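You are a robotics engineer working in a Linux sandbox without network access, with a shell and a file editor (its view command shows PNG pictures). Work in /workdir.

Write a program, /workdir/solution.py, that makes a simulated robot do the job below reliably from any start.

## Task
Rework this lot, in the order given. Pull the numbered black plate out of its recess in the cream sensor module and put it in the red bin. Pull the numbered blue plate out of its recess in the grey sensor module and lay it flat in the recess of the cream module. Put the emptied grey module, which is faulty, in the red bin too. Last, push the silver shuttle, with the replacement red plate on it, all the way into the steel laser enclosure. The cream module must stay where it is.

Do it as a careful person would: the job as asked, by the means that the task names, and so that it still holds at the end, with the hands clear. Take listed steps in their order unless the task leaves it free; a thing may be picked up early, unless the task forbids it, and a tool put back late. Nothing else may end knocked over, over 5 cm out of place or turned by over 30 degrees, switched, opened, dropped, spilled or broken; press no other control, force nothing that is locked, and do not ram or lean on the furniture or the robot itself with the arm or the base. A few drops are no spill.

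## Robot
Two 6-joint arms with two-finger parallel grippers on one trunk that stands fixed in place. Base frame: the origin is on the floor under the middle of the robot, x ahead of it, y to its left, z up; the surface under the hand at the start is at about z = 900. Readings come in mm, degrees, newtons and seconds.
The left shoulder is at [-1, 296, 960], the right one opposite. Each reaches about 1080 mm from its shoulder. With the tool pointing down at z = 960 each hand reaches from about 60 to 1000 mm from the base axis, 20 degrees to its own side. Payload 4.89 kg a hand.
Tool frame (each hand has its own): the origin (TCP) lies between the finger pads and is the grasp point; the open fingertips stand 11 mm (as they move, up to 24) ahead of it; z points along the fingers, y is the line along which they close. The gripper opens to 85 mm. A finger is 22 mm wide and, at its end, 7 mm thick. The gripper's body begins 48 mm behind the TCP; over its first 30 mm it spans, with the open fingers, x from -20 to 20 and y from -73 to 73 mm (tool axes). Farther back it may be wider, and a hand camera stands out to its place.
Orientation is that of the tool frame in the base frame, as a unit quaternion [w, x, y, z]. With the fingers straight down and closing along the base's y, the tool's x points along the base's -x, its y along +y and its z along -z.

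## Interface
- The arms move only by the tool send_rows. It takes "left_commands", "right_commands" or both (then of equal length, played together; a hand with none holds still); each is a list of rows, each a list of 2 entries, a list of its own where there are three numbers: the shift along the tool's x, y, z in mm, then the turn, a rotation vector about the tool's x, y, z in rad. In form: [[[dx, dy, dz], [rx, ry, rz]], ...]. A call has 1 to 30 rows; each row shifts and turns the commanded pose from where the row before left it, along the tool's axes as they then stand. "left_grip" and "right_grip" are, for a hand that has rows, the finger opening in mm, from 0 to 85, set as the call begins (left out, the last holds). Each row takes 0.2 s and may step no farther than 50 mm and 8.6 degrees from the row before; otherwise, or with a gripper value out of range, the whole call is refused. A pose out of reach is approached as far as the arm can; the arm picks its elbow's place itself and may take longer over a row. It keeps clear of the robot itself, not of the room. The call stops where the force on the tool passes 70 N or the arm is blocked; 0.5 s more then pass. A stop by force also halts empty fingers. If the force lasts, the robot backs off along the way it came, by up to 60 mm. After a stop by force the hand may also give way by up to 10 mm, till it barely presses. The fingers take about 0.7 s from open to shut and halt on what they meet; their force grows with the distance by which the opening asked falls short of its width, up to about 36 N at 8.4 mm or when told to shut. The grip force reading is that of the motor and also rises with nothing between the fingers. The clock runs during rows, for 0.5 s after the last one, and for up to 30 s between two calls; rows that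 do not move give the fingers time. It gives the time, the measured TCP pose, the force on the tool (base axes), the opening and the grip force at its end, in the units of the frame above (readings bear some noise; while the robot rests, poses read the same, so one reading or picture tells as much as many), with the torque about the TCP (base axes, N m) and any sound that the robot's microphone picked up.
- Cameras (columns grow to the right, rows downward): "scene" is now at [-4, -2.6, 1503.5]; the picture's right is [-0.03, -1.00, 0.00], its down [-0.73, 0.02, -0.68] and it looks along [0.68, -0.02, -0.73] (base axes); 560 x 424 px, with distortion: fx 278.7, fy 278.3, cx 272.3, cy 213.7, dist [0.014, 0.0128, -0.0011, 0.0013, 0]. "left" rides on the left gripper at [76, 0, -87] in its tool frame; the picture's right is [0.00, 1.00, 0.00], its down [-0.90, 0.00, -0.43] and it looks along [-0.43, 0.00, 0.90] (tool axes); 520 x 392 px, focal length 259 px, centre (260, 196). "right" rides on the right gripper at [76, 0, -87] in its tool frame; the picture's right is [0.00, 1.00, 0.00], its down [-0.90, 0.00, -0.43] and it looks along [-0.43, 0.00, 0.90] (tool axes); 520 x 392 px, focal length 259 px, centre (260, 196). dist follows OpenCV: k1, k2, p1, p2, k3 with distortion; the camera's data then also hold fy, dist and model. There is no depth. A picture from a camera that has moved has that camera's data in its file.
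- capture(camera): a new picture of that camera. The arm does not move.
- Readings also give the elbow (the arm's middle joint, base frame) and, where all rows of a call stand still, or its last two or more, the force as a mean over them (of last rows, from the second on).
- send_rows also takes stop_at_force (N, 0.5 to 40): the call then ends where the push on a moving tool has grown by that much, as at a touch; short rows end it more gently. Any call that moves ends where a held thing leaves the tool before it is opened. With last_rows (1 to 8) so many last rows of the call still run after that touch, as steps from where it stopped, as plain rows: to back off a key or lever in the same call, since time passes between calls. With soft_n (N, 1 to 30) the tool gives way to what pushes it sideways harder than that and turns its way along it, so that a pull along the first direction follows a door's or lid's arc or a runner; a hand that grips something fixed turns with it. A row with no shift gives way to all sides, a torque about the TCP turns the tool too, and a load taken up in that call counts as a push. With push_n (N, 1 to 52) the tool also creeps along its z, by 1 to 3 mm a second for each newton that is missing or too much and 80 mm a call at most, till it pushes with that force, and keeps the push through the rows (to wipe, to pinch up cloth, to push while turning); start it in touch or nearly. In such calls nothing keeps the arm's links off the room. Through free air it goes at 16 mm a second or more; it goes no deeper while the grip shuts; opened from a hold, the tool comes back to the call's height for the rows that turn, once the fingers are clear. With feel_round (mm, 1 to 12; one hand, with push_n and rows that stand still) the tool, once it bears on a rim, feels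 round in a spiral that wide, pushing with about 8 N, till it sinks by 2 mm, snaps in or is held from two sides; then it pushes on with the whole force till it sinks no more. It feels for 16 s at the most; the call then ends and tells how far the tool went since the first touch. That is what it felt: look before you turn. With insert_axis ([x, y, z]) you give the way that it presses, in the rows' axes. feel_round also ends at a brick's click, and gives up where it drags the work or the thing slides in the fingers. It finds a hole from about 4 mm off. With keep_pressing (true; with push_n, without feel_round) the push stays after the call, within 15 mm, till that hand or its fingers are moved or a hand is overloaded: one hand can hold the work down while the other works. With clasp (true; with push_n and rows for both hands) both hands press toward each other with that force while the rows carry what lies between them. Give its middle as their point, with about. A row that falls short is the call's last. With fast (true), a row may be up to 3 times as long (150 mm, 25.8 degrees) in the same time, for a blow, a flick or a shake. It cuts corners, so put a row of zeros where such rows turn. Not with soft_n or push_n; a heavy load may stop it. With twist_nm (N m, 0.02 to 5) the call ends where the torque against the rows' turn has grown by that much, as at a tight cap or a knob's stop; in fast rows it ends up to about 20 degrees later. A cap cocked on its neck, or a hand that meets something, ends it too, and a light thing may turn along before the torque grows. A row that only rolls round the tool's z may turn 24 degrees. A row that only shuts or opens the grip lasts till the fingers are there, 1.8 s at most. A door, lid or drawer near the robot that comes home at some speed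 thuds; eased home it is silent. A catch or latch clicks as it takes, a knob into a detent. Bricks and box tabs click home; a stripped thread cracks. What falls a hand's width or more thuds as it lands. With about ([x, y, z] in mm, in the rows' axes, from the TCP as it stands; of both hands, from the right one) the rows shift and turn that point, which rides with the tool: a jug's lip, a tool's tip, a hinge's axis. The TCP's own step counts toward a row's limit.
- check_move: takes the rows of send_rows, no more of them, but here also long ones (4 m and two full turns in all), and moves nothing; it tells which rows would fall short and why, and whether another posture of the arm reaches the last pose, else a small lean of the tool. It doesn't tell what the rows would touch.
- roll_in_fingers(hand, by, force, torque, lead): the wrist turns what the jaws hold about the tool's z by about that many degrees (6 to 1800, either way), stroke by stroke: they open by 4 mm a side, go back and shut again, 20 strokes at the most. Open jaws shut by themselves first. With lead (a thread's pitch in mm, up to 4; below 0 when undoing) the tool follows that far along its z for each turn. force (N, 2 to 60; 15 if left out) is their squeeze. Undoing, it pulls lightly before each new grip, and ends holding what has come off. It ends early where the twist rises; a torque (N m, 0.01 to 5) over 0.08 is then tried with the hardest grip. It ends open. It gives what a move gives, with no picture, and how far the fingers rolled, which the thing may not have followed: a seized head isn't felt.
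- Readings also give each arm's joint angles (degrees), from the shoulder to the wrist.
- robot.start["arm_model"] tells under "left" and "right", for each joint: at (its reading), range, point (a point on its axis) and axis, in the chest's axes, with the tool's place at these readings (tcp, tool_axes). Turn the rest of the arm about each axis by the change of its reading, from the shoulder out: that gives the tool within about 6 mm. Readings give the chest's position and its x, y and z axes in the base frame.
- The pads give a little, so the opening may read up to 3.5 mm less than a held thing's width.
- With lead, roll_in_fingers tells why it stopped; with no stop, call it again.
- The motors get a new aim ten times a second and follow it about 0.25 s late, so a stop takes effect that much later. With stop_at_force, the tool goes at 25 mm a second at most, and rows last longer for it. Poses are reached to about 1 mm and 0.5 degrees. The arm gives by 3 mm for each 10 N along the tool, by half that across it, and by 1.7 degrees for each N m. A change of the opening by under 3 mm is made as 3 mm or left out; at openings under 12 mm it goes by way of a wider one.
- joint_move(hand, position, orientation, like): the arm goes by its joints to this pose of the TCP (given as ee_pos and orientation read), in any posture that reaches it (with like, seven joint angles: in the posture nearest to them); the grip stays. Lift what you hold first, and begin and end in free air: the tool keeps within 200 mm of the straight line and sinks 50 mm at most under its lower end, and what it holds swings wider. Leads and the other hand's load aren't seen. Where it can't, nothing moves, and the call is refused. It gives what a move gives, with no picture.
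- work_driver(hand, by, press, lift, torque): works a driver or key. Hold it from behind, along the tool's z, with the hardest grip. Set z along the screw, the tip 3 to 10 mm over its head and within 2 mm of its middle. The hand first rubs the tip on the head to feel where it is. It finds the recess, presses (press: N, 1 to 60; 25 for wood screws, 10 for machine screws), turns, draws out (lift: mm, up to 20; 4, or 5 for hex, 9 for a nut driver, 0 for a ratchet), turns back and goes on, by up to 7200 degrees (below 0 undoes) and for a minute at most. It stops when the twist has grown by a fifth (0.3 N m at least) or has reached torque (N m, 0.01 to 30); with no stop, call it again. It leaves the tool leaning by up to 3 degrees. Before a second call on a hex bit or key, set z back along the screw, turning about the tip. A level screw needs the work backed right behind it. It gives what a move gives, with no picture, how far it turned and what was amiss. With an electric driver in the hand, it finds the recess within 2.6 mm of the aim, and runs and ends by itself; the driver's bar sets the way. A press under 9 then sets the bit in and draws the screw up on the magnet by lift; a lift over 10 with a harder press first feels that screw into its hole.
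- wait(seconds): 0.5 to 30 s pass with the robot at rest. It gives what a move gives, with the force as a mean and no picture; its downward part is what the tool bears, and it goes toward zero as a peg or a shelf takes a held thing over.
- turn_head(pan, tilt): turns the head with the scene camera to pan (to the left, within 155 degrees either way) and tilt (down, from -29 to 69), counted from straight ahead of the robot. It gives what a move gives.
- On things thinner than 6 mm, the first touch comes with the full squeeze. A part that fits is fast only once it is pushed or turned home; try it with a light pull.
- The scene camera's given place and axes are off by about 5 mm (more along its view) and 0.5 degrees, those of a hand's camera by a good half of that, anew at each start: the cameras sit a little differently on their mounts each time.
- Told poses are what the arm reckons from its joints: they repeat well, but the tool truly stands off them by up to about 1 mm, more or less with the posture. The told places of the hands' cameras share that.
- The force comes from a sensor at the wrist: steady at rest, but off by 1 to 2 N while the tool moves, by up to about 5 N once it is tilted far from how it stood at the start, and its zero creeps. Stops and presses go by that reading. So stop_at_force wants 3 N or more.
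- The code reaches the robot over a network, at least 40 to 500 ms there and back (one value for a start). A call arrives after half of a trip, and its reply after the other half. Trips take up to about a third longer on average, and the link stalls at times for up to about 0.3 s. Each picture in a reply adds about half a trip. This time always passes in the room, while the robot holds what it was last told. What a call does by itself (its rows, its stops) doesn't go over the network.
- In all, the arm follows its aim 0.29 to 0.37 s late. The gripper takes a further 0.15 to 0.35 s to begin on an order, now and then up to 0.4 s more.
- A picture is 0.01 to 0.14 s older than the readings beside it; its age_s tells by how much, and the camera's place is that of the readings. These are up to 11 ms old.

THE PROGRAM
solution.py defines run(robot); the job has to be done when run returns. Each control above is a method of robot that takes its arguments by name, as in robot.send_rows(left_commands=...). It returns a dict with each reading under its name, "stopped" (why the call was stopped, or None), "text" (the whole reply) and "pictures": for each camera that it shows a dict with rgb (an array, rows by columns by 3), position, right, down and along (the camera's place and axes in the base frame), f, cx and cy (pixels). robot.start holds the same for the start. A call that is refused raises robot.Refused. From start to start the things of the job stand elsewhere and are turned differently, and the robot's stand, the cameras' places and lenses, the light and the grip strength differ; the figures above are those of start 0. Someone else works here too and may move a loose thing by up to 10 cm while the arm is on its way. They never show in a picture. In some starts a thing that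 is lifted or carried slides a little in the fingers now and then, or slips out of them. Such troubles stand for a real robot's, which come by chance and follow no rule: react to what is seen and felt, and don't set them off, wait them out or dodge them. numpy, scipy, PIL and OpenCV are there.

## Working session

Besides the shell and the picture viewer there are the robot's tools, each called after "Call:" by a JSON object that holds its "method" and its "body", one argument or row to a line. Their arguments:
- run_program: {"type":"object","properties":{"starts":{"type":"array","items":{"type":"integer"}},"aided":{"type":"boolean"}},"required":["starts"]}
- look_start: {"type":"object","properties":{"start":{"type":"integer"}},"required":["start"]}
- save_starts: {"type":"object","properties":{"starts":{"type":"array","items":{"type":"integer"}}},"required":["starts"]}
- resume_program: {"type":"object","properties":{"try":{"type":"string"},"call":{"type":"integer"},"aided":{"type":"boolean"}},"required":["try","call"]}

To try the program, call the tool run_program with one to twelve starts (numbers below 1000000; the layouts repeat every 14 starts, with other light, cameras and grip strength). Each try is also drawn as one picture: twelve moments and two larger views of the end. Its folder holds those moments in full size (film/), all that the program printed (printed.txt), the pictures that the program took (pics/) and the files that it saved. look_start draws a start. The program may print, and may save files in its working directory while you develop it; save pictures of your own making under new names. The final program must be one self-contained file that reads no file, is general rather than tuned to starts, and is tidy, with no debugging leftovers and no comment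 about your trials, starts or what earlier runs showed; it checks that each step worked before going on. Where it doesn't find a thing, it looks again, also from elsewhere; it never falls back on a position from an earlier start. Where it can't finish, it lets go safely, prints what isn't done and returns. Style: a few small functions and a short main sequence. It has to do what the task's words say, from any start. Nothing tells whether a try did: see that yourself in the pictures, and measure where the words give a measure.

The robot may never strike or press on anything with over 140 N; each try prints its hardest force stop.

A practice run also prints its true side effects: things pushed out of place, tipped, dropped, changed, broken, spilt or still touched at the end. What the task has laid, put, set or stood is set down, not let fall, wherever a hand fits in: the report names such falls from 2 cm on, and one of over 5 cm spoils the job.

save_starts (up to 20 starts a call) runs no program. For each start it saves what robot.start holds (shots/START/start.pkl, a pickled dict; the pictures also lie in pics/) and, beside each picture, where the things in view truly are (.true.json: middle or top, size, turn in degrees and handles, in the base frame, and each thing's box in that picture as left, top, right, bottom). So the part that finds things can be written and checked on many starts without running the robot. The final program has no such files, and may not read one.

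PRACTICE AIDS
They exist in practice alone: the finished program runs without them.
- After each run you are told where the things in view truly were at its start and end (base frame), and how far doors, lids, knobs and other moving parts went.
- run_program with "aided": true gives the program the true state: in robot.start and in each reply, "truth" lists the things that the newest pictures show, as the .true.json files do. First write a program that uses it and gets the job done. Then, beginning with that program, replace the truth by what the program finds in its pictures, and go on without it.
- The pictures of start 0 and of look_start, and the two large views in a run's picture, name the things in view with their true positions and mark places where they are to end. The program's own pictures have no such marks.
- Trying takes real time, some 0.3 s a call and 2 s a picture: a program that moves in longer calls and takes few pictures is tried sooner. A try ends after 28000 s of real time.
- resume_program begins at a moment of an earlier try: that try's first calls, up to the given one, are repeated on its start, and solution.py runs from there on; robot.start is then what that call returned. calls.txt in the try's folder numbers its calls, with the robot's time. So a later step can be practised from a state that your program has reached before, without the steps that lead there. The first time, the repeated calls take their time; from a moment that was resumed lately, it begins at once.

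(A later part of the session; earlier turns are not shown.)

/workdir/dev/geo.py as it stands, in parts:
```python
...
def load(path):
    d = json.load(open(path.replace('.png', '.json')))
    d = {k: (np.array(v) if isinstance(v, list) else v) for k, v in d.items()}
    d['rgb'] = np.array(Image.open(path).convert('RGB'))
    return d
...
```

```bash
cd /workdir && ls -la . dev runs && cat dev/base.py && cat dev/aided1.py && cat dev/geo.py dev/mont.py
```

```text
.:
total 32
drwxr-xr-x  7 agent agent 4096 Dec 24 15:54 .
drwxr-xr-x 22 root  root  4096 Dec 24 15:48 ..
drwxr-xr-x  2 agent agent 4096 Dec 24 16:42 dev
drwxr-xr-x  2 agent agent 4096 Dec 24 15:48 pics
drwxr-xr-x 25 agent agent 4096 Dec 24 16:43 runs
drwxr-xr-x 16 agent agent 4096 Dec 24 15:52 shots
-rw-r--r--  1 agent agent 3494 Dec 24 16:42 solution.py
drwxr-xr-x  3 agent agent 4096 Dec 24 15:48 start0

dev:
total 32
drwxr-xr-x 2 agent agent 4096 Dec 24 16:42 .
drwxr-xr-x 7 agent agent 4096 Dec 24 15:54 ..
-rw-r--r-- 1 agent agent 9046 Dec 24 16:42 aided1.py
-rw-r--r-- 1 agent agent 1902 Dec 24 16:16 base.py
-rw-r--r-- 1 agent agent  904 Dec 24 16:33 geo.py
-rw-r--r-- 1 agent agent  652 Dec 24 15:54 mont.py

runs:
total 100
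drwxr-xr-x 25 agent agent 4096 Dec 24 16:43 .
drwxr-xr-x  7 agent agent 4096 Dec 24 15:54 ..
drwxr-xr-x  4 agent agent 4096 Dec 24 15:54 002_start0
drwxr-xr-x  4 agent agent 4096 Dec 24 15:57 003_start0
drwxr-xr-x  4 agent agent 4096 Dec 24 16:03 004_start0
drwxr-xr-x  4 agent agent 4096 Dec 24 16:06 005_start0
drwxr-xr-x  4 agent agent 4096 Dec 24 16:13 006_start0
drwxr-xr-x  4 agent agent 4096 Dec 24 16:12 006_start1
drwxr-xr-x  4 agent agent 4096 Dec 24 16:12 006_start6
drwxr-xr-x  4 agent agent 4096 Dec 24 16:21 007_start6
drwxr-xr-x  4 agent agent 4096 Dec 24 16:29 008_start0
drwxr-xr-x  4 agent agent 4096 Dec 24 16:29 008_start6
drwxr-xr-x  4 agent agent 4096 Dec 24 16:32 009_start2
drwxr-xr-x  4 agent agent 4096 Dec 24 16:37 010_start0
drwxr-xr-x  4 agent agent 4096 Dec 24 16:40 010_start1
drwxr-xr-x  4 agent agent 4096 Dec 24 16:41 010_start2
drwxr-xr-x  4 agent agent 4096 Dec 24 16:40 010_start3
drwxr-xr-x  4 agent agent 4096 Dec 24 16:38 010_start4
drwxr-xr-x  4 agent agent 4096 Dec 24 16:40 010_start5
drwxr-xr-x  4 agent agent 4096 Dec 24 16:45 011_start0
drwxr-xr-x  4 agent agent 4096 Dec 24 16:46 011_start10
drwxr-xr-x  4 agent agent 4096 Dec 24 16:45 011_start4
drwxr-xr-x  4 agent agent 4096 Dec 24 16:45 011_start7
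drwxr-xr-x  4 agent agent 4096 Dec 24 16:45 011_start8
drwxr-xr-x  4 agent agent 4096 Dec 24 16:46 011_start9
import numpy as np, cv2
from scipy.spatial.transform import Rotation as Rot

def down(yaw, lean=0.0):
    """fingers down; yaw 0 closes along base y, camera on the robot's side"""
    return Rot.from_euler('z', yaw, degrees=True) * Rot.from_quat([0, 1, 0, 0]) * Rot.from_euler('y', lean, degrees=True)

class Hand:
    def __init__(s, robot, side):
        s.robot, s.side = robot, side
        s.take(robot.start)
        s.cp, s.cr = s.pos.copy(), s.rot
    def take(s, r):
        s.r = r
        s.pos = np.array(r[s.side + '_ee_pos'], float)
        w, x, y, z = r[s.side + '_orientation']
        s.rot = Rot.from_quat([x, y, z, w])
        s.gap = r[s.side + '_finger_gap']
        s.force = np.array(r[s.side + '_ft_force'], float)
        return r
    def rows(s, p, R, step=40., turn=8.):
        p = np.array(p, float)
        rv = (s.cr.inv() * R).as_rotvec()
        n = int(max(1, np.ceil(np.linalg.norm(p - s.cp) / step), np.ceil(np.degrees(np.linalg.norm(rv)) / turn)))
        out = []
        for i in range(n):
            Ri = s.cr * Rot.from_rotvec(rv * i / n)
            out.append([Ri.inv().apply((p - s.cp) / n).tolist(), (rv / n).tolist()])
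        return out
    def go(s, p, R=None, grip=None, step=40., still=0, **kw):
        R = s.cr if R is None else R
        rows = s.rows(p, R, step) + [[[0, 0, 0], [0, 0, 0]]] * still
        for i in range(0, len(rows), 30):
            a = {s.side + '_commands': rows[i:i + 30]}
            if grip is not None: a[s.side + '_grip'] = grip
            r = s.take(s.robot.send_rows(**a, **kw))
            if r['stopped']: break
        if r['stopped']:
            s.cp, s.cr = s.pos.copy(), s.rot
        else:
            s.cp, s.cr = np.array(p, float), R
        return r
    def snap(s):
        return s.robot.capture(camera=s.side)['pictures'][s.side]

def ext(gap):
    return np.sqrt(57.15**2 - (gap / 2 - 5.2)**2) - 32.2
import numpy as np, cv2
from scipy.spatial.transform import Rotation as Rot

def down(yaw, lean=0.0):
    """fingers down; yaw 0 closes along base y, camera on the robot's side"""
    return Rot.from_euler('z', yaw, degrees=True) * Rot.from_quat([0, 1, 0, 0]) * Rot.from_euler('y', lean, degrees=True)

class Hand:
    def __init__(s, robot, side):
        s.robot, s.side = robot, side
        s.take(robot.start)
        s.cp, s.cr = s.pos.copy(), s.rot
    def take(s, r):
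        s.r = r
        s.pos = np.array(r[s.side + '_ee_pos'], float)
        w, x, y, z = r[s.side + '_orientation']
        s.rot = Rot.from_quat([x, y, z, w])
        s.gap = r[s.side + '_finger_gap']
        s.force = np.array(r[s.side + '_ft_force'], float)
        return r
    def rows(s, p, R, step=40., turn=8.):
        p = np.array(p, float)
        rv = (s.cr.inv() * R).as_rotvec()
        n = int(max(1, np.ceil(np.linalg.norm(p - s.cp) / step), np.ceil(np.degrees(np.linalg.norm(rv)) / turn)))
        out = []
        for i in range(n):
            Ri = s.cr * Rot.from_rotvec(rv * i / n)
            out.append([Ri.inv().apply((p - s.cp) / n).tolist(), (rv / n).tolist()])
        return out
    def go(s, p, R=None, grip=None, step=40., still=0, **kw):
        R = s.cr if R is None else R
        rows = s.rows(p, R, step) + [[[0, 0, 0], [0, 0, 0]]] * still
        for i in range(0, len(rows), 30):
            a = {s.side + '_commands': rows[i:i + 30]}
            if grip is not None: a[s.side + '_grip'] = grip
            r = s.take(s.robot.send_rows(**a, **kw))
            if r['stopped']: break
        if r['stopped']:
            s.cp, s.cr = s.pos.copy(), s.rot
        else:
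            s.cp, s.cr = np.array(p, float), R
        return r
    def snap(s):
        return s.robot.capture(camera=s.side)['pictures'][s.side]

def ext(gap):
    return np.sqrt(57.15**2 - (gap / 2 - 5.2)**2) - 32.2
import pickle
Z = np.array([0, 0, 1.])
def unit(yaw): return np.array([np.cos(np.radians(yaw)), np.sin(np.radians(yaw)), 0])

def run(robot):
    L, R = Hand(robot, 'left'), Hand(robot, 'right')
    log = open('log.txt', 'w'); data = []; known = {}
    def P(*a): print(*a, file=log, flush=True)
    def note(T):
        for t in T:
            if 'centre' not in t: continue
            n = t['name']
            if n in ('marked plate', 'sensor module'):
                ks = ['black', 'blue'] if n == 'marked plate' else ['cream', 'grey']
                if ks[0] not in known or ks[1] not in known: continue
                held = [k for k in ks if k == note.held]
                if held and np.linalg.norm(np.array(t['centre']) - L.pos) < 45 and t['centre'][2] > 935: n = held[0]
                else: n = min(ks, key=lambda k: np.linalg.norm(np.array(t['centre']) - known[k]['centre']))
            if n in known and n != note.held and np.linalg.norm(np.array(t['centre']) - known[n]['centre']) > 12: P('  moved', n, known[n]['centre'], known[n].get('yaw'), '->', t['centre'], t.get('yaw'), t.get('tilt'), 't', L.r['t'])
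            known[n] = t
    note.held = None
    def look(tag):
        r = robot.capture(camera='left')
        data.append(dict(tag=tag, pic=r['pictures']['left'], truth=r['truth'], pos=L.pos, quat=L.rot.as_quat(), gap=L.gap))
        pickle.dump(data, open('data.pkl', 'wb')); note(r['truth'])
        if note.held:
            t = known[note.held]; P('  in hand', tag, np.round(L.rot.inv().apply(t['centre'] - L.pos), 0), 'tilt', t['tilt'], 'gap', L.gap)
    def go(p, Rr=None, free=True, **kw):
        if free: L.cp, L.cr = L.pos.copy(), L.rot
        r = L.go(p, Rr, **kw)
        if r['stopped'] and 'as was asked' not in r['stopped']: P('  STOP', r['stopped'][:150], L.pos, L.gap, L.r['t'])
        return r
    def touch(d, f=3): return go(L.cp - Z * d, free=False, step=2, stop_at_force=f)
    def near(yaw): return (yaw + 110) % 180 - 110
    R.go([230, -320, 1280], down(0))
    go([470, 130, 1230], down(0))
    T = robot.capture(camera='left')['truth']
    rec = [t for t in T + robot.start['truth'] if t['name'].startswith('recess')][0]['top']
    for n, ks in (('marked plate', ['black', 'blue']), ('sensor module', ['cream', 'grey'])):
        ts = sorted([t for t in T if t['name'] == n], key=lambda t: np.hypot(t['centre'][0] - rec[0], t['centre'][1] - rec[1]))
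        known[ks[0]], known[ks[1]] = ts
    note(robot.start['truth']); look('survey')
    def view(c, yaw, tag, lean=0):
        Rr = down(yaw, lean); go(np.array(c) - Rr.apply([15, 0, 70]), Rr, grip=85); look(tag)
    def pick(pl, mo):
        for _ in range(3):
            c0 = known[mo]['centre']; yaw = near(known[mo]['yaw']); view(known[pl]['centre'], yaw, mo + ' full')
            if np.linalg.norm(np.subtract(c0, known[mo]['centre'])) < 5: break
        c = np.array(known[mo]['centre'], float); lid = c[2] + 10.5; c[2] = 0
        u = unit(yaw + 90); off = (known[pl]['centre'] - c) @ u; al = 6
        def pose(s, z, a, gap):
            Rr = Rot.from_rotvec(np.radians(a) * np.cross(Z, u)) * down(yaw)
            return c + u * s + Z * (z - gap / 2 * abs(np.sin(np.radians(a)))) - Rr.apply([0, 0, ext(gap)]), Rr
        tip = lambda: max((L.pos + L.rot.apply([0, k * L.gap / 2, ext(L.gap)]))[2] for k in (-1, 1))
        s0 = 12 + max(off, 0)
        go(*pose(s0, lid + 12, al, 56), grip=56, still=2); look(mo + ' low'); touch(14); lid = tip() - 3
        go(*pose(s0, lid + 2, al, 56), free=False)
        go(*pose(s0 + 7.5 - off, lid + 2, al, 56), step=3, still=1, free=False)
        go(L.cp + Z * 4, free=False); go(*pose(6, lid + 5, al, 56), still=1, free=False); look(mo + ' dragged')
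        touch(9); P('seat', round(tip() - lid, 1)); lid = tip()
        go(L.cp, grip=46, still=3, free=False)
        go(*pose(6, lid - .7, 0, 50), free=False); go(*pose(-6, lid - .5, 0, 50), step=5, free=False)
        go(*pose(-6, lid - 1.5, -al, 50), still=3, free=False); P('rock', L.gap, L.force)
        go(L.cp, grip=40, still=3, free=False)
        go(*pose(0, lid + 15, 0, 50), step=10); note.held = pl; look(pl + ' held')
        return L.gap > 48
    def to_bin(name, turn, floor):
        go([*L.pos[:2], 1040], step=15); look(name + ' up')
        for _ in range(3):
            b0 = known['reject bin']['centre']
            go([*b0[:2], 1045], down(near(known['reject bin']['yaw'] + turn)), step=25); look('bin ' + name)
            if np.linalg.norm(np.subtract(b0, known['reject bin']['centre'])) < 5: break
        if L.gap < 48: return False
        go([*b0[:2], floor + 30], step=15); touch(45); P('in bin', name, L.pos, L.force, L.gap); look('in bin ' + name)
        go(L.cp, grip=L.gap + 5, still=3); note.held = None
        go([*L.pos[:2], 1080], step=20); go(L.cp, grip=85, still=2); look('bin after ' + name); P('  lies', known[name]['centre'], known[name]['tilt'], 'bin', known['reject bin']['centre'])
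        return True
    c = known['black']['centre']
    view(c, 90, 'cal1'); view(c, 0, 'cal2', -30)
    if not pick('black', 'cream') or not to_bin('black', 0, 925): look('lost'); return
    go([*known['cream']['centre'][:2], 1080], down(-90)); view(np.add(known['cream']['centre'], [0, 0, 14]), -90, 'cream empty')
    go(L.pos + Z * 60); go([*known['grey']['centre'][:2], 1060])
    if not pick('blue', 'grey'): look('lost'); return
    c = np.array(known['cream']['centre'], float)
    go([*L.pos[:2], 1010], step=15); go([c[0], L.pos[1], 1010], down(-90), step=25); go([c[0], c[1], 1010], step=25); look('blue high')
    if L.gap < 48: look('lost'); return
    d = known['blue']['centre'] - L.pos; d[2] = 0
    go(c - d + Z * 43, step=15, still=1); look('blue hover'); touch(16); P('laid', L.pos, L.gap)
    go(L.cp, grip=56, still=3); note.held = None; go(L.pos + Z * 40); view(c + Z * 14, -90, 'cream blue'); P('  lies', known['blue']['centre'], known['blue']['tilt'], known['cream']['centre'])
    go(L.pos + Z * 60); go([*known['grey']['centre'][:2], 1060])
    yaw = near(known['grey']['yaw']); view(np.add(known['grey']['centre'], [0, 0, 14]), yaw, 'grey empty')
    c = np.array(known['grey']['centre'], float)
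    go(c + Z * 60, down(yaw), grip=68); go(c + Z * (10.5 - 12 + ext(54)), step=10); go(L.cp, grip=40, still=4); note.held = 'grey'
    if not to_bin('grey', 90, 940): look('lost'); return
    s = known['marking shuttle']; h = np.array(s['handles'][0]); p = np.array(known['blank plate']['centre'])
    go([520, 60, 1150], down(-90)); look('shuttle far')
    go(h + [0, 0, 110]); look('shuttle 1'); go(h + [0, -90, 110]); look('shuttle 2')
    go(h + [0, 45, 110], grip=0); go(h + [0, 45, 20], step=20)
    go(h + [0, 15, 20], step=4, stop_at_force=20); P('push0', L.pos - h, L.force)
    for k in range(8):
        r = go(L.cp - [0, 22, 0], step=4, stop_at_force=12, free=False); P('push', L.pos - h, L.force, [l for l in r['text'].split('\n') if 'sound' in l or 'heard' in l])
        if r['stopped']: break
    go(L.pos + [0, 30, 0], step=10); go(L.pos + [0, 30, 90], grip=85); look('shuttle in'); P('shuttle', known['marking shuttle']['now'])
    go([450, 100, 1200])
import json, numpy as np, cv2
from PIL import Image
def load(path):
    d = json.load(open(path.replace('.png', '.json')))
    d = {k: (np.array(v) if isinstance(v, list) else v) for k, v in d.items()}
    d['rgb'] = np.array(Image.open(path).convert('RGB'))
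    return d
def ray(c, u, v):
    return c['along'] + c['right'] * (u - c['cx']) / c['f'] + c['down'] * (v - c['cy']) / c['f']
def onz(c, u, v, z):
    r = ray(c, u, v); return c['position'] + r * (z - c['position'][2]) / r[2]
def tri(obs):
    A = np.zeros((3, 3)); b = np.zeros(3)
    for c, u, v in obs:
        r = ray(c, u, v); r /= np.linalg.norm(r); M = np.eye(3) - np.outer(r, r); A += M; b += M @ c['position']
    return np.linalg.solve(A, b)
def proj(c, P):
    d = np.asarray(P, float) - c['position']
    z = d @ c['along']
    return np.stack([c['cx'] + c['f'] * (d @ c['right']) / z, c['cy'] + c['f'] * (d @ c['down']) / z], -1)
import sys
from PIL import Image, ImageDraw
def mont(files, out, cols=3, scale=1.0):
    ims=[Image.open(f).convert('RGB') for f in files]
    ims=[im.resize((int(im.width*scale),int(im.height*scale)),Image.LANCZOS) for im in ims]
    w=max(i.width for i in ims);h=max(i.height for i in ims)
    M=Image.new('RGB',(w*cols,h*((len(ims)+cols-1)//cols)))
    for i,im in enumerate(ims):
        ImageDraw.Draw(im).text((2,2),'/'.join(files[i].split('/')[-3:]).replace('pics/',''),fill=(255,255,0))
        M.paste(im,((i%cols)*w,(i//cols)*h))
    M.save(out)
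if __name__=='__main__':
    mont(sys.argv[4:],sys.argv[1],int(sys.argv[2]),float(sys.argv[3]))
```

```bash
cd /workdir && cat > dev/dump.py <<'E'
import pickle, sys, numpy as np
from PIL import Image, ImageDraw
def sheet(ims, out, cols=3, scale=1.0):
    ims=[(t,Image.fromarray(np.ascontiguousarray(a)).convert('RGB')) for t,a in ims]
    ims=[(t,im.resize((int(im.width*scale),int(im.height*scale)),Image.LANCZOS)) for t,im in ims]
    w=max(i.width for _,i in ims);h=max(i.height for _,i in ims)
    M=Image.new('RGB',(w*cols,h*((len(ims)+cols-1)//cols)))
    for i,(t,im) in enumerate(ims):
        ImageDraw.Draw(im).text((2,2),str(t),fill=(255,255,0))
        M.paste(im,((i%cols)*w,(i//cols)*h))
    M.save(out)
if __name__=='__main__':
    D=pickle.load(open(sys.argv[1],'rb'))
    a,b=int(sys.argv[2]),int(sys.argv[3])
    sheet([(d['tag'],d['pic']['rgb']) for d in D[a:b]],'/tmp/s.png',4,0.9)
    print([(i,d['tag']) for i,d in enumerate(D)])
E
python dev/dump.py runs/010_start1/data.pkl 0 16; nproc; python -c "import cv2,scipy,numpy;print(cv2.__version__,scipy.__version__,numpy.__version__)"
```

```text
[(0, 'survey'), (1, 'cal1'), (2, 'cal2'), (3, 'cream full'), (4, 'cream low'), (5, 'cream dragged'), (6, 'black held'), (7, 'black up'), (8, 'bin black'), (9, 'in bin black'), (10, 'bin after black'), (11, 'cream empty'), (12, 'grey full'), (13, 'grey low'), (14, 'grey dragged'), (15, 'blue held'), (16, 'blue high'), (17, 'blue hover'), (18, 'cream blue'), (19, 'grey empty'), (20, 'grey up'), (21, 'bin grey'), (22, 'in bin grey'), (23, 'bin after grey'), (24, 'shuttle far'), (25, 'shuttle 1'), (26, 'shuttle 2'), (27, 'shuttle in')]
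2
4.12.0 1.16.1 2.3.5
```

View /tmp/s.png

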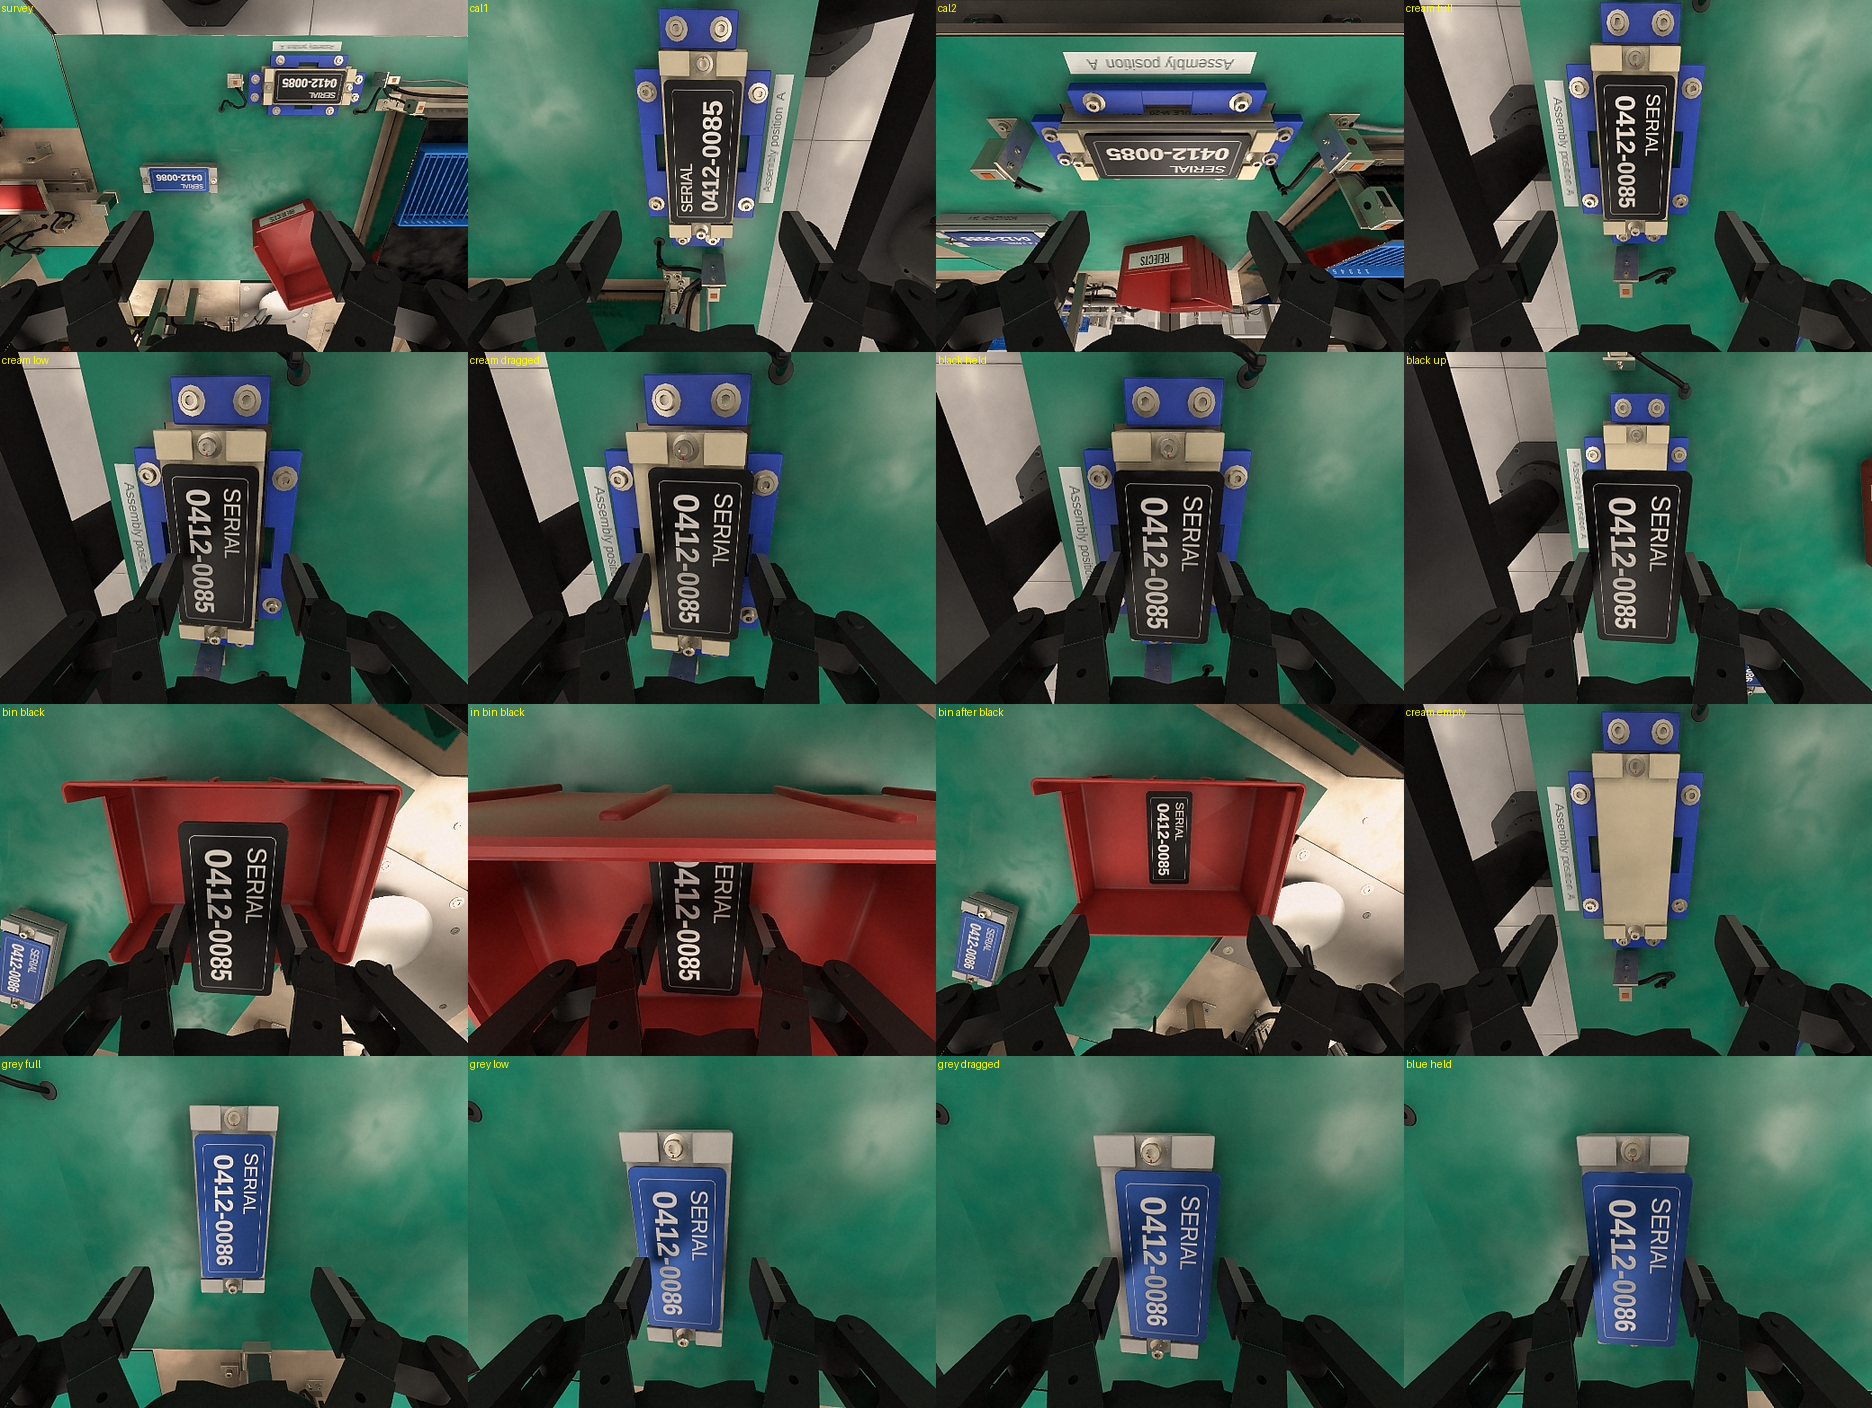

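```bash
cd /workdir && python dev/dump.py runs/010_start1/data.pkl 16 28 >/dev/null; python - <<'E'
import pickle
D=pickle.load(open('runs/010_start1/data.pkl','rb'))
print({k:(v if k!='rgb' else v.shape) for k,v in D[0]['pic'].items()})
for t in D[0]['truth']: print(t)
for t in D[25]['truth']: print(t)
S=pickle.load(open('shots/1/start.pkl','rb'))
print({k:(v if k!='rgb' else v.shape) for k,v in S['pictures']['scene'].items()})
E
```

```text
{'position': array([ 393. ,  130.2, 1317. ]), 'right': array([3.e-04, 1.e+00, 5.e-04]), 'down': array([ 9.025e-01, -6.000e-04,  4.308e-01]), 'along': array([ 4.308e-01,  3.000e-04, -9.025e-01]), 'f': 258.7, 'cx': 260.0, 'cy': 196.0, 'age_s': 0.045, 'rgb': (392, 520, 3)}
{'name': 'marked plate', 'centre': [425.0, 251.0, 923.0], 'size': [110.0, 50.0, 3.0], 'yaw': -90.0, 'tilt': 0, 'foot_top_z': [922.0, 925.0]}
{'name': 'reject bin', 'centre': [756.0, 272.0, 945.0], 'size': [140.0, 200.0, 90.0], 'yaw': -64.0, 'tilt': 0, 'foot_top_z': [900.0, 990.0], 'handles': [[669.0, 230.0, 945.0]]}
{'name': 'marked plate', 'centre': [590.0, 30.0, 925.0], 'size': [110.0, 50.0, 3.0], 'yaw': -90.0, 'tilt': 0, 'foot_top_z': [924.0, 927.0]}
{'name': 'recess of the cream module', 'top': [425.0, 251.0, 922.0], 'size': [114.0, 54.0], 'yaw': -90.0}
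{'name': 'sensor module', 'centre': [590.0, 30.0, 913.0], 'size': [142.0, 54.0, 27.0], 'yaw': -90.0, 'tilt': 0, 'foot_top_z': [900.0, 927.0]}
{'name': 'marking shuttle', 'centre': [611.0, -234.0, 948.0], 'handles': [[611.0, -91.0, 975.0]], 'moves': 'slides', 'axis': [0.0, 1.0, 0.0], 'now': 150.0, 'shut_open': [0.0, 150.0]}
{'name': 'sensor module', 'centre': [425.0, 251.0, 911.0], 'size': [142.0, 54.0, 27.0], 'yaw': -90.0, 'tilt': 0, 'foot_top_z': [898.0, 925.0]}
{'name': 'right lid screw of the cream module', 'centre': [425.0, 187.0, 928.0], 'moves': 'turns', 'axis': [0.0, 0.0, -1.0], 'pivot': [425.0, 187.0, 926.0], 'now': 0.0, 'shut_open': [0.0, 1800.0]}
{'name': 'left lid screw of the cream module', 'centre': [425.0, 315.0, 928.0], 'moves': 'turns', 'axis': [0.0, 0.0, -1.0], 'pivot': [425.0, 315.0, 926.0], 'now': 0.0, 'shut_open': [0.0, 1800.0]}
{'name': 'laser shutter', 'centre': [614.0, -331.0, 1098.0], 'handles': [[622.0, -307.0, 1126.0]], 'moves': 'slides', 'axis': [0.0, 0.0, 1.0], 'now': 99.2, 'shut_open': [0.0, 100.0]}
{'name': 'electric screwdriver', 'centre': [875.0, -19.0, 1102.0], 'size': [44.0, 44.0, 395.0], 'yaw': -90.0, 'tilt': 0, 'foot_top_z': [904.0, 1299.0]}
{'name': 'marked plate', 'centre': [757.0, 273.0, 905.0], 'size': [110.0, 50.0, 3.0], 'yaw': -64.0, 'tilt': 0, 'foot_top_z': [904.0, 907.0]}
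{'name': 'reject bin', 'centre': [756.0, 272.0, 945.0], 'size': [140.0, 200.0, 90.0], 'yaw': -64.0, 'tilt': 0, 'foot_top_z': [900.0, 990.0], 'handles': [[669.0, 230.0, 945.0]]}
{'name': 'marked plate', 'centre': [425.0, 250.0, 923.0], 'size': [110.0, 50.0, 3.0], 'yaw': -90.0, 'tilt': 0, 'foot_top_z': [922.0, 925.0]}
{'name': 'recess of the cream module', 'top': [425.0, 251.0, 922.0], 'size': [114.0, 54.0], 'yaw': -90.0}
{'name': 'sensor module', 'centre': [756.0, 272.0, 920.0], 'size': [142.0, 54.0, 27.0], 'yaw': 25.0, 'tilt': 0, 'foot_top_z': [907.0, 934.0]}
{'name': 'marking shuttle', 'centre': [611.0, -234.0, 948.0], 'handles': [[611.0, -91.0, 975.0]], 'moves': 'slides', 'axis': [0.0, 1.0, 0.0], 'now': 150.0, 'shut_open': [0.0, 150.0]}
{'name': 'sensor module', 'centre': [425.0, 251.0, 911.0], 'size': [142.0, 54.0, 27.0], 'yaw': -90.0, 'tilt': 0, 'foot_top_z': [898.0, 925.0]}
{'name': 'blank plate', 'centre': [610.0, -270.0, 955.0], 'size': [110.0, 50.0, 3.0], 'yaw': -90.0, 'tilt': 0, 'foot_top_z': [954.0, 957.0]}
{'name': 'laser shutter', 'centre': [614.0, -331.0, 1098.0], 'handles': [[622.0, -307.0, 1126.0]], 'moves': 'slides', 'axis': [0.0, 0.0, 1.0], 'now': 99.2, 'shut_open': [0.0, 100.0]}
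{'name': 'electric screwdriver', 'centre': [875.0, -19.0, 1102.0], 'size': [44.0, 44.0, 395.0], 'yaw': -90.0, 'tilt': 0, 'foot_top_z': [904.0, 1299.0]}
{'name': 'right lid screw of the cream module', 'centre': [425.0, 187.0, 928.0], 'moves': 'turns', 'axis': [0.0, 0.0, -1.0], 'pivot': [425.0, 187.0, 926.0], 'now': 0.0, 'shut_open': [0.0, 1800.0]}
{'name': 'screwdriver cord', 'centre': [1038.0, -86.0, 1226.0], 'corners': [[1157.0, -136.0, 1500.0], [872.0, -17.0, 1317.0], [872.0, -17.0, 1317.0], [1157.0, -136.0, 1500.0]], 'top_z': 1500.0}
{'position': array([  -3.7,    9.6, 1504.8]), 'right': array([ 0.1164, -0.9932,  0.    ]), 'down': array([-0.7167, -0.084 , -0.6923]), 'along': array([ 0.6876,  0.0806, -0.7216]), 'f': 284.8, 'cx': 272.3, 'cy': 213.7, 'fy': 284.3, 'dist': array([ 0.014 ,  0.0128, -0.0011,  0.0013,  0.    ]), 'model': 'radial', 'age_s': 0.05, 'rgb': (424, 560, 3)}
```

View /tmp/s.png

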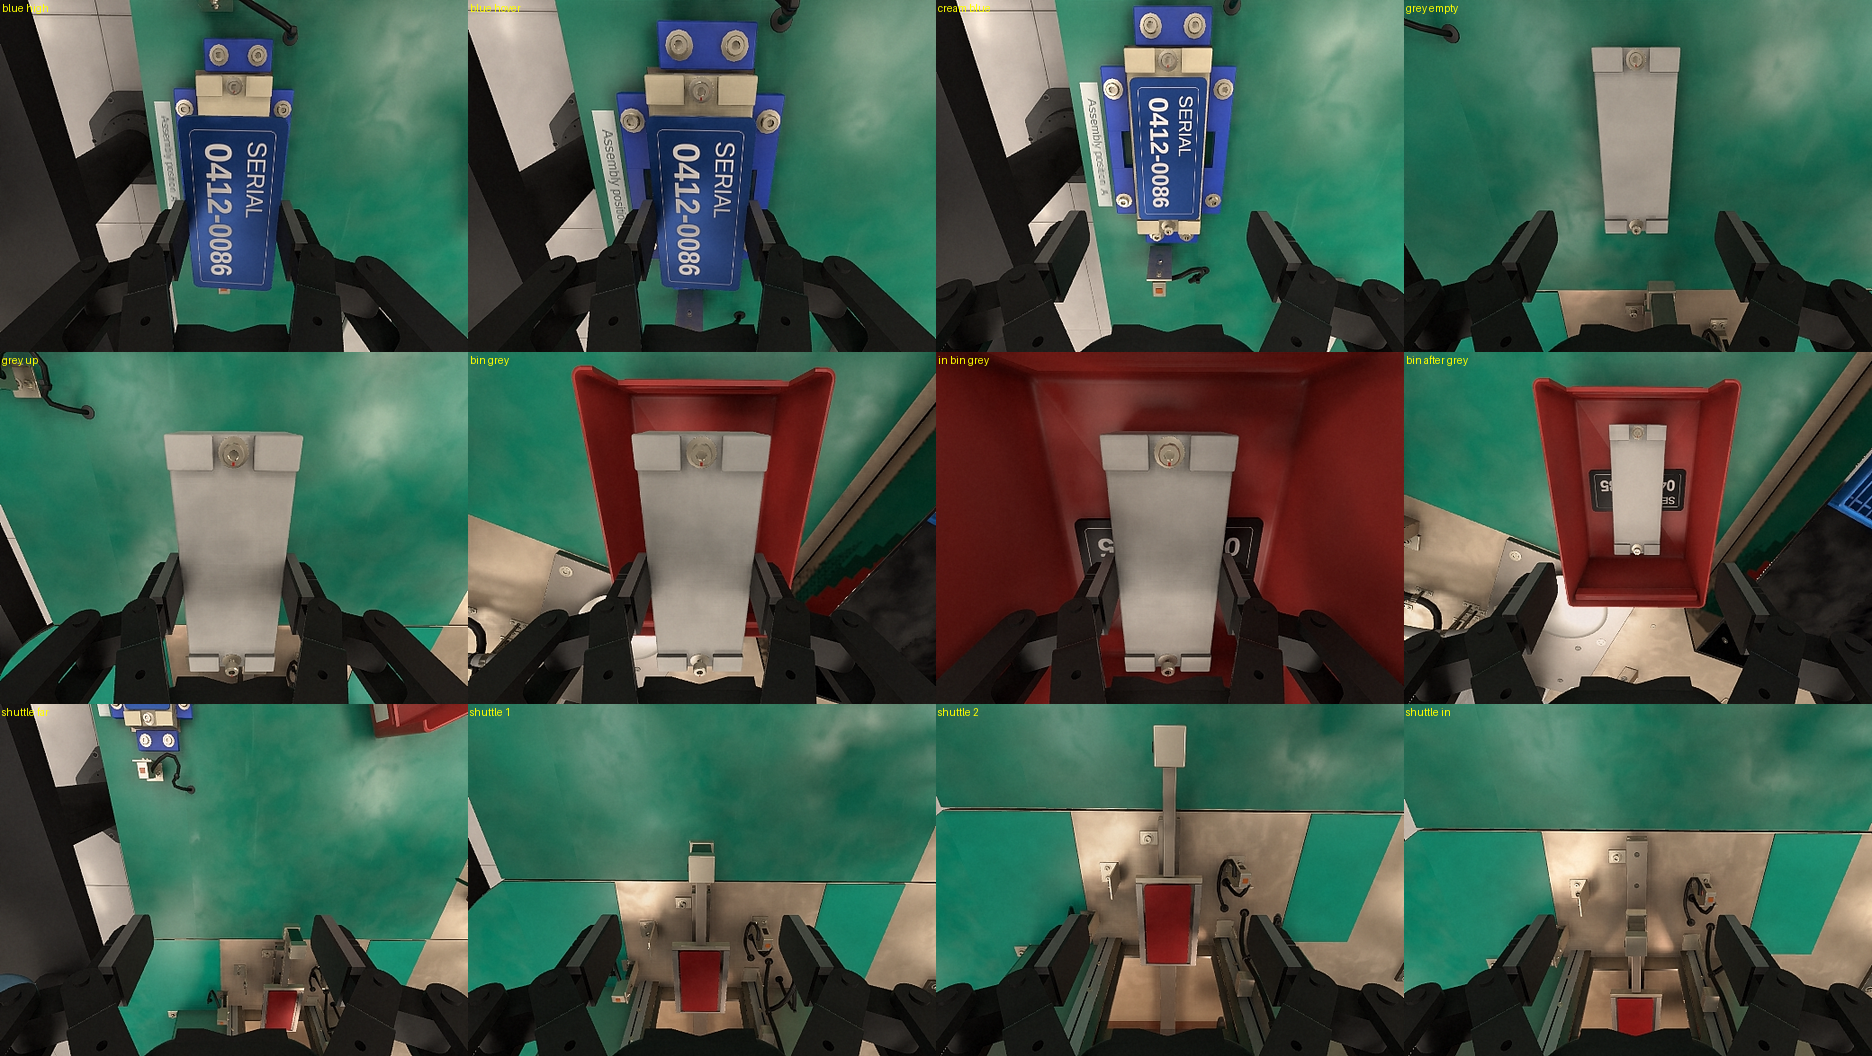

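```bash
cd /workdir && python - <<'E'
import pickle,sys
sys.path.insert(0,'dev')
from dump import sheet
ims=[]
for s in range(14):
    S=pickle.load(open(f'shots/{s}/start.pkl','rb'))
    ims.append((s,S['pictures']['left']['rgb']))
for s in range(6):
    D=pickle.load(open(f'runs/010_start{s}/data.pkl','rb'))
    ims.append((s,D[0]['pic']['rgb']))
sheet(ims,'/tmp/s.png',5,0.75)
ims=[]
for s in range(14):
    S=pickle.load(open(f'shots/{s}/start.pkl','rb'))
    ims.append((s,S['pictures']['scene']['rgb']))
sheet(ims[:8],'/tmp/s2.png',4,0.85)
E
```

```text
(no output)
```

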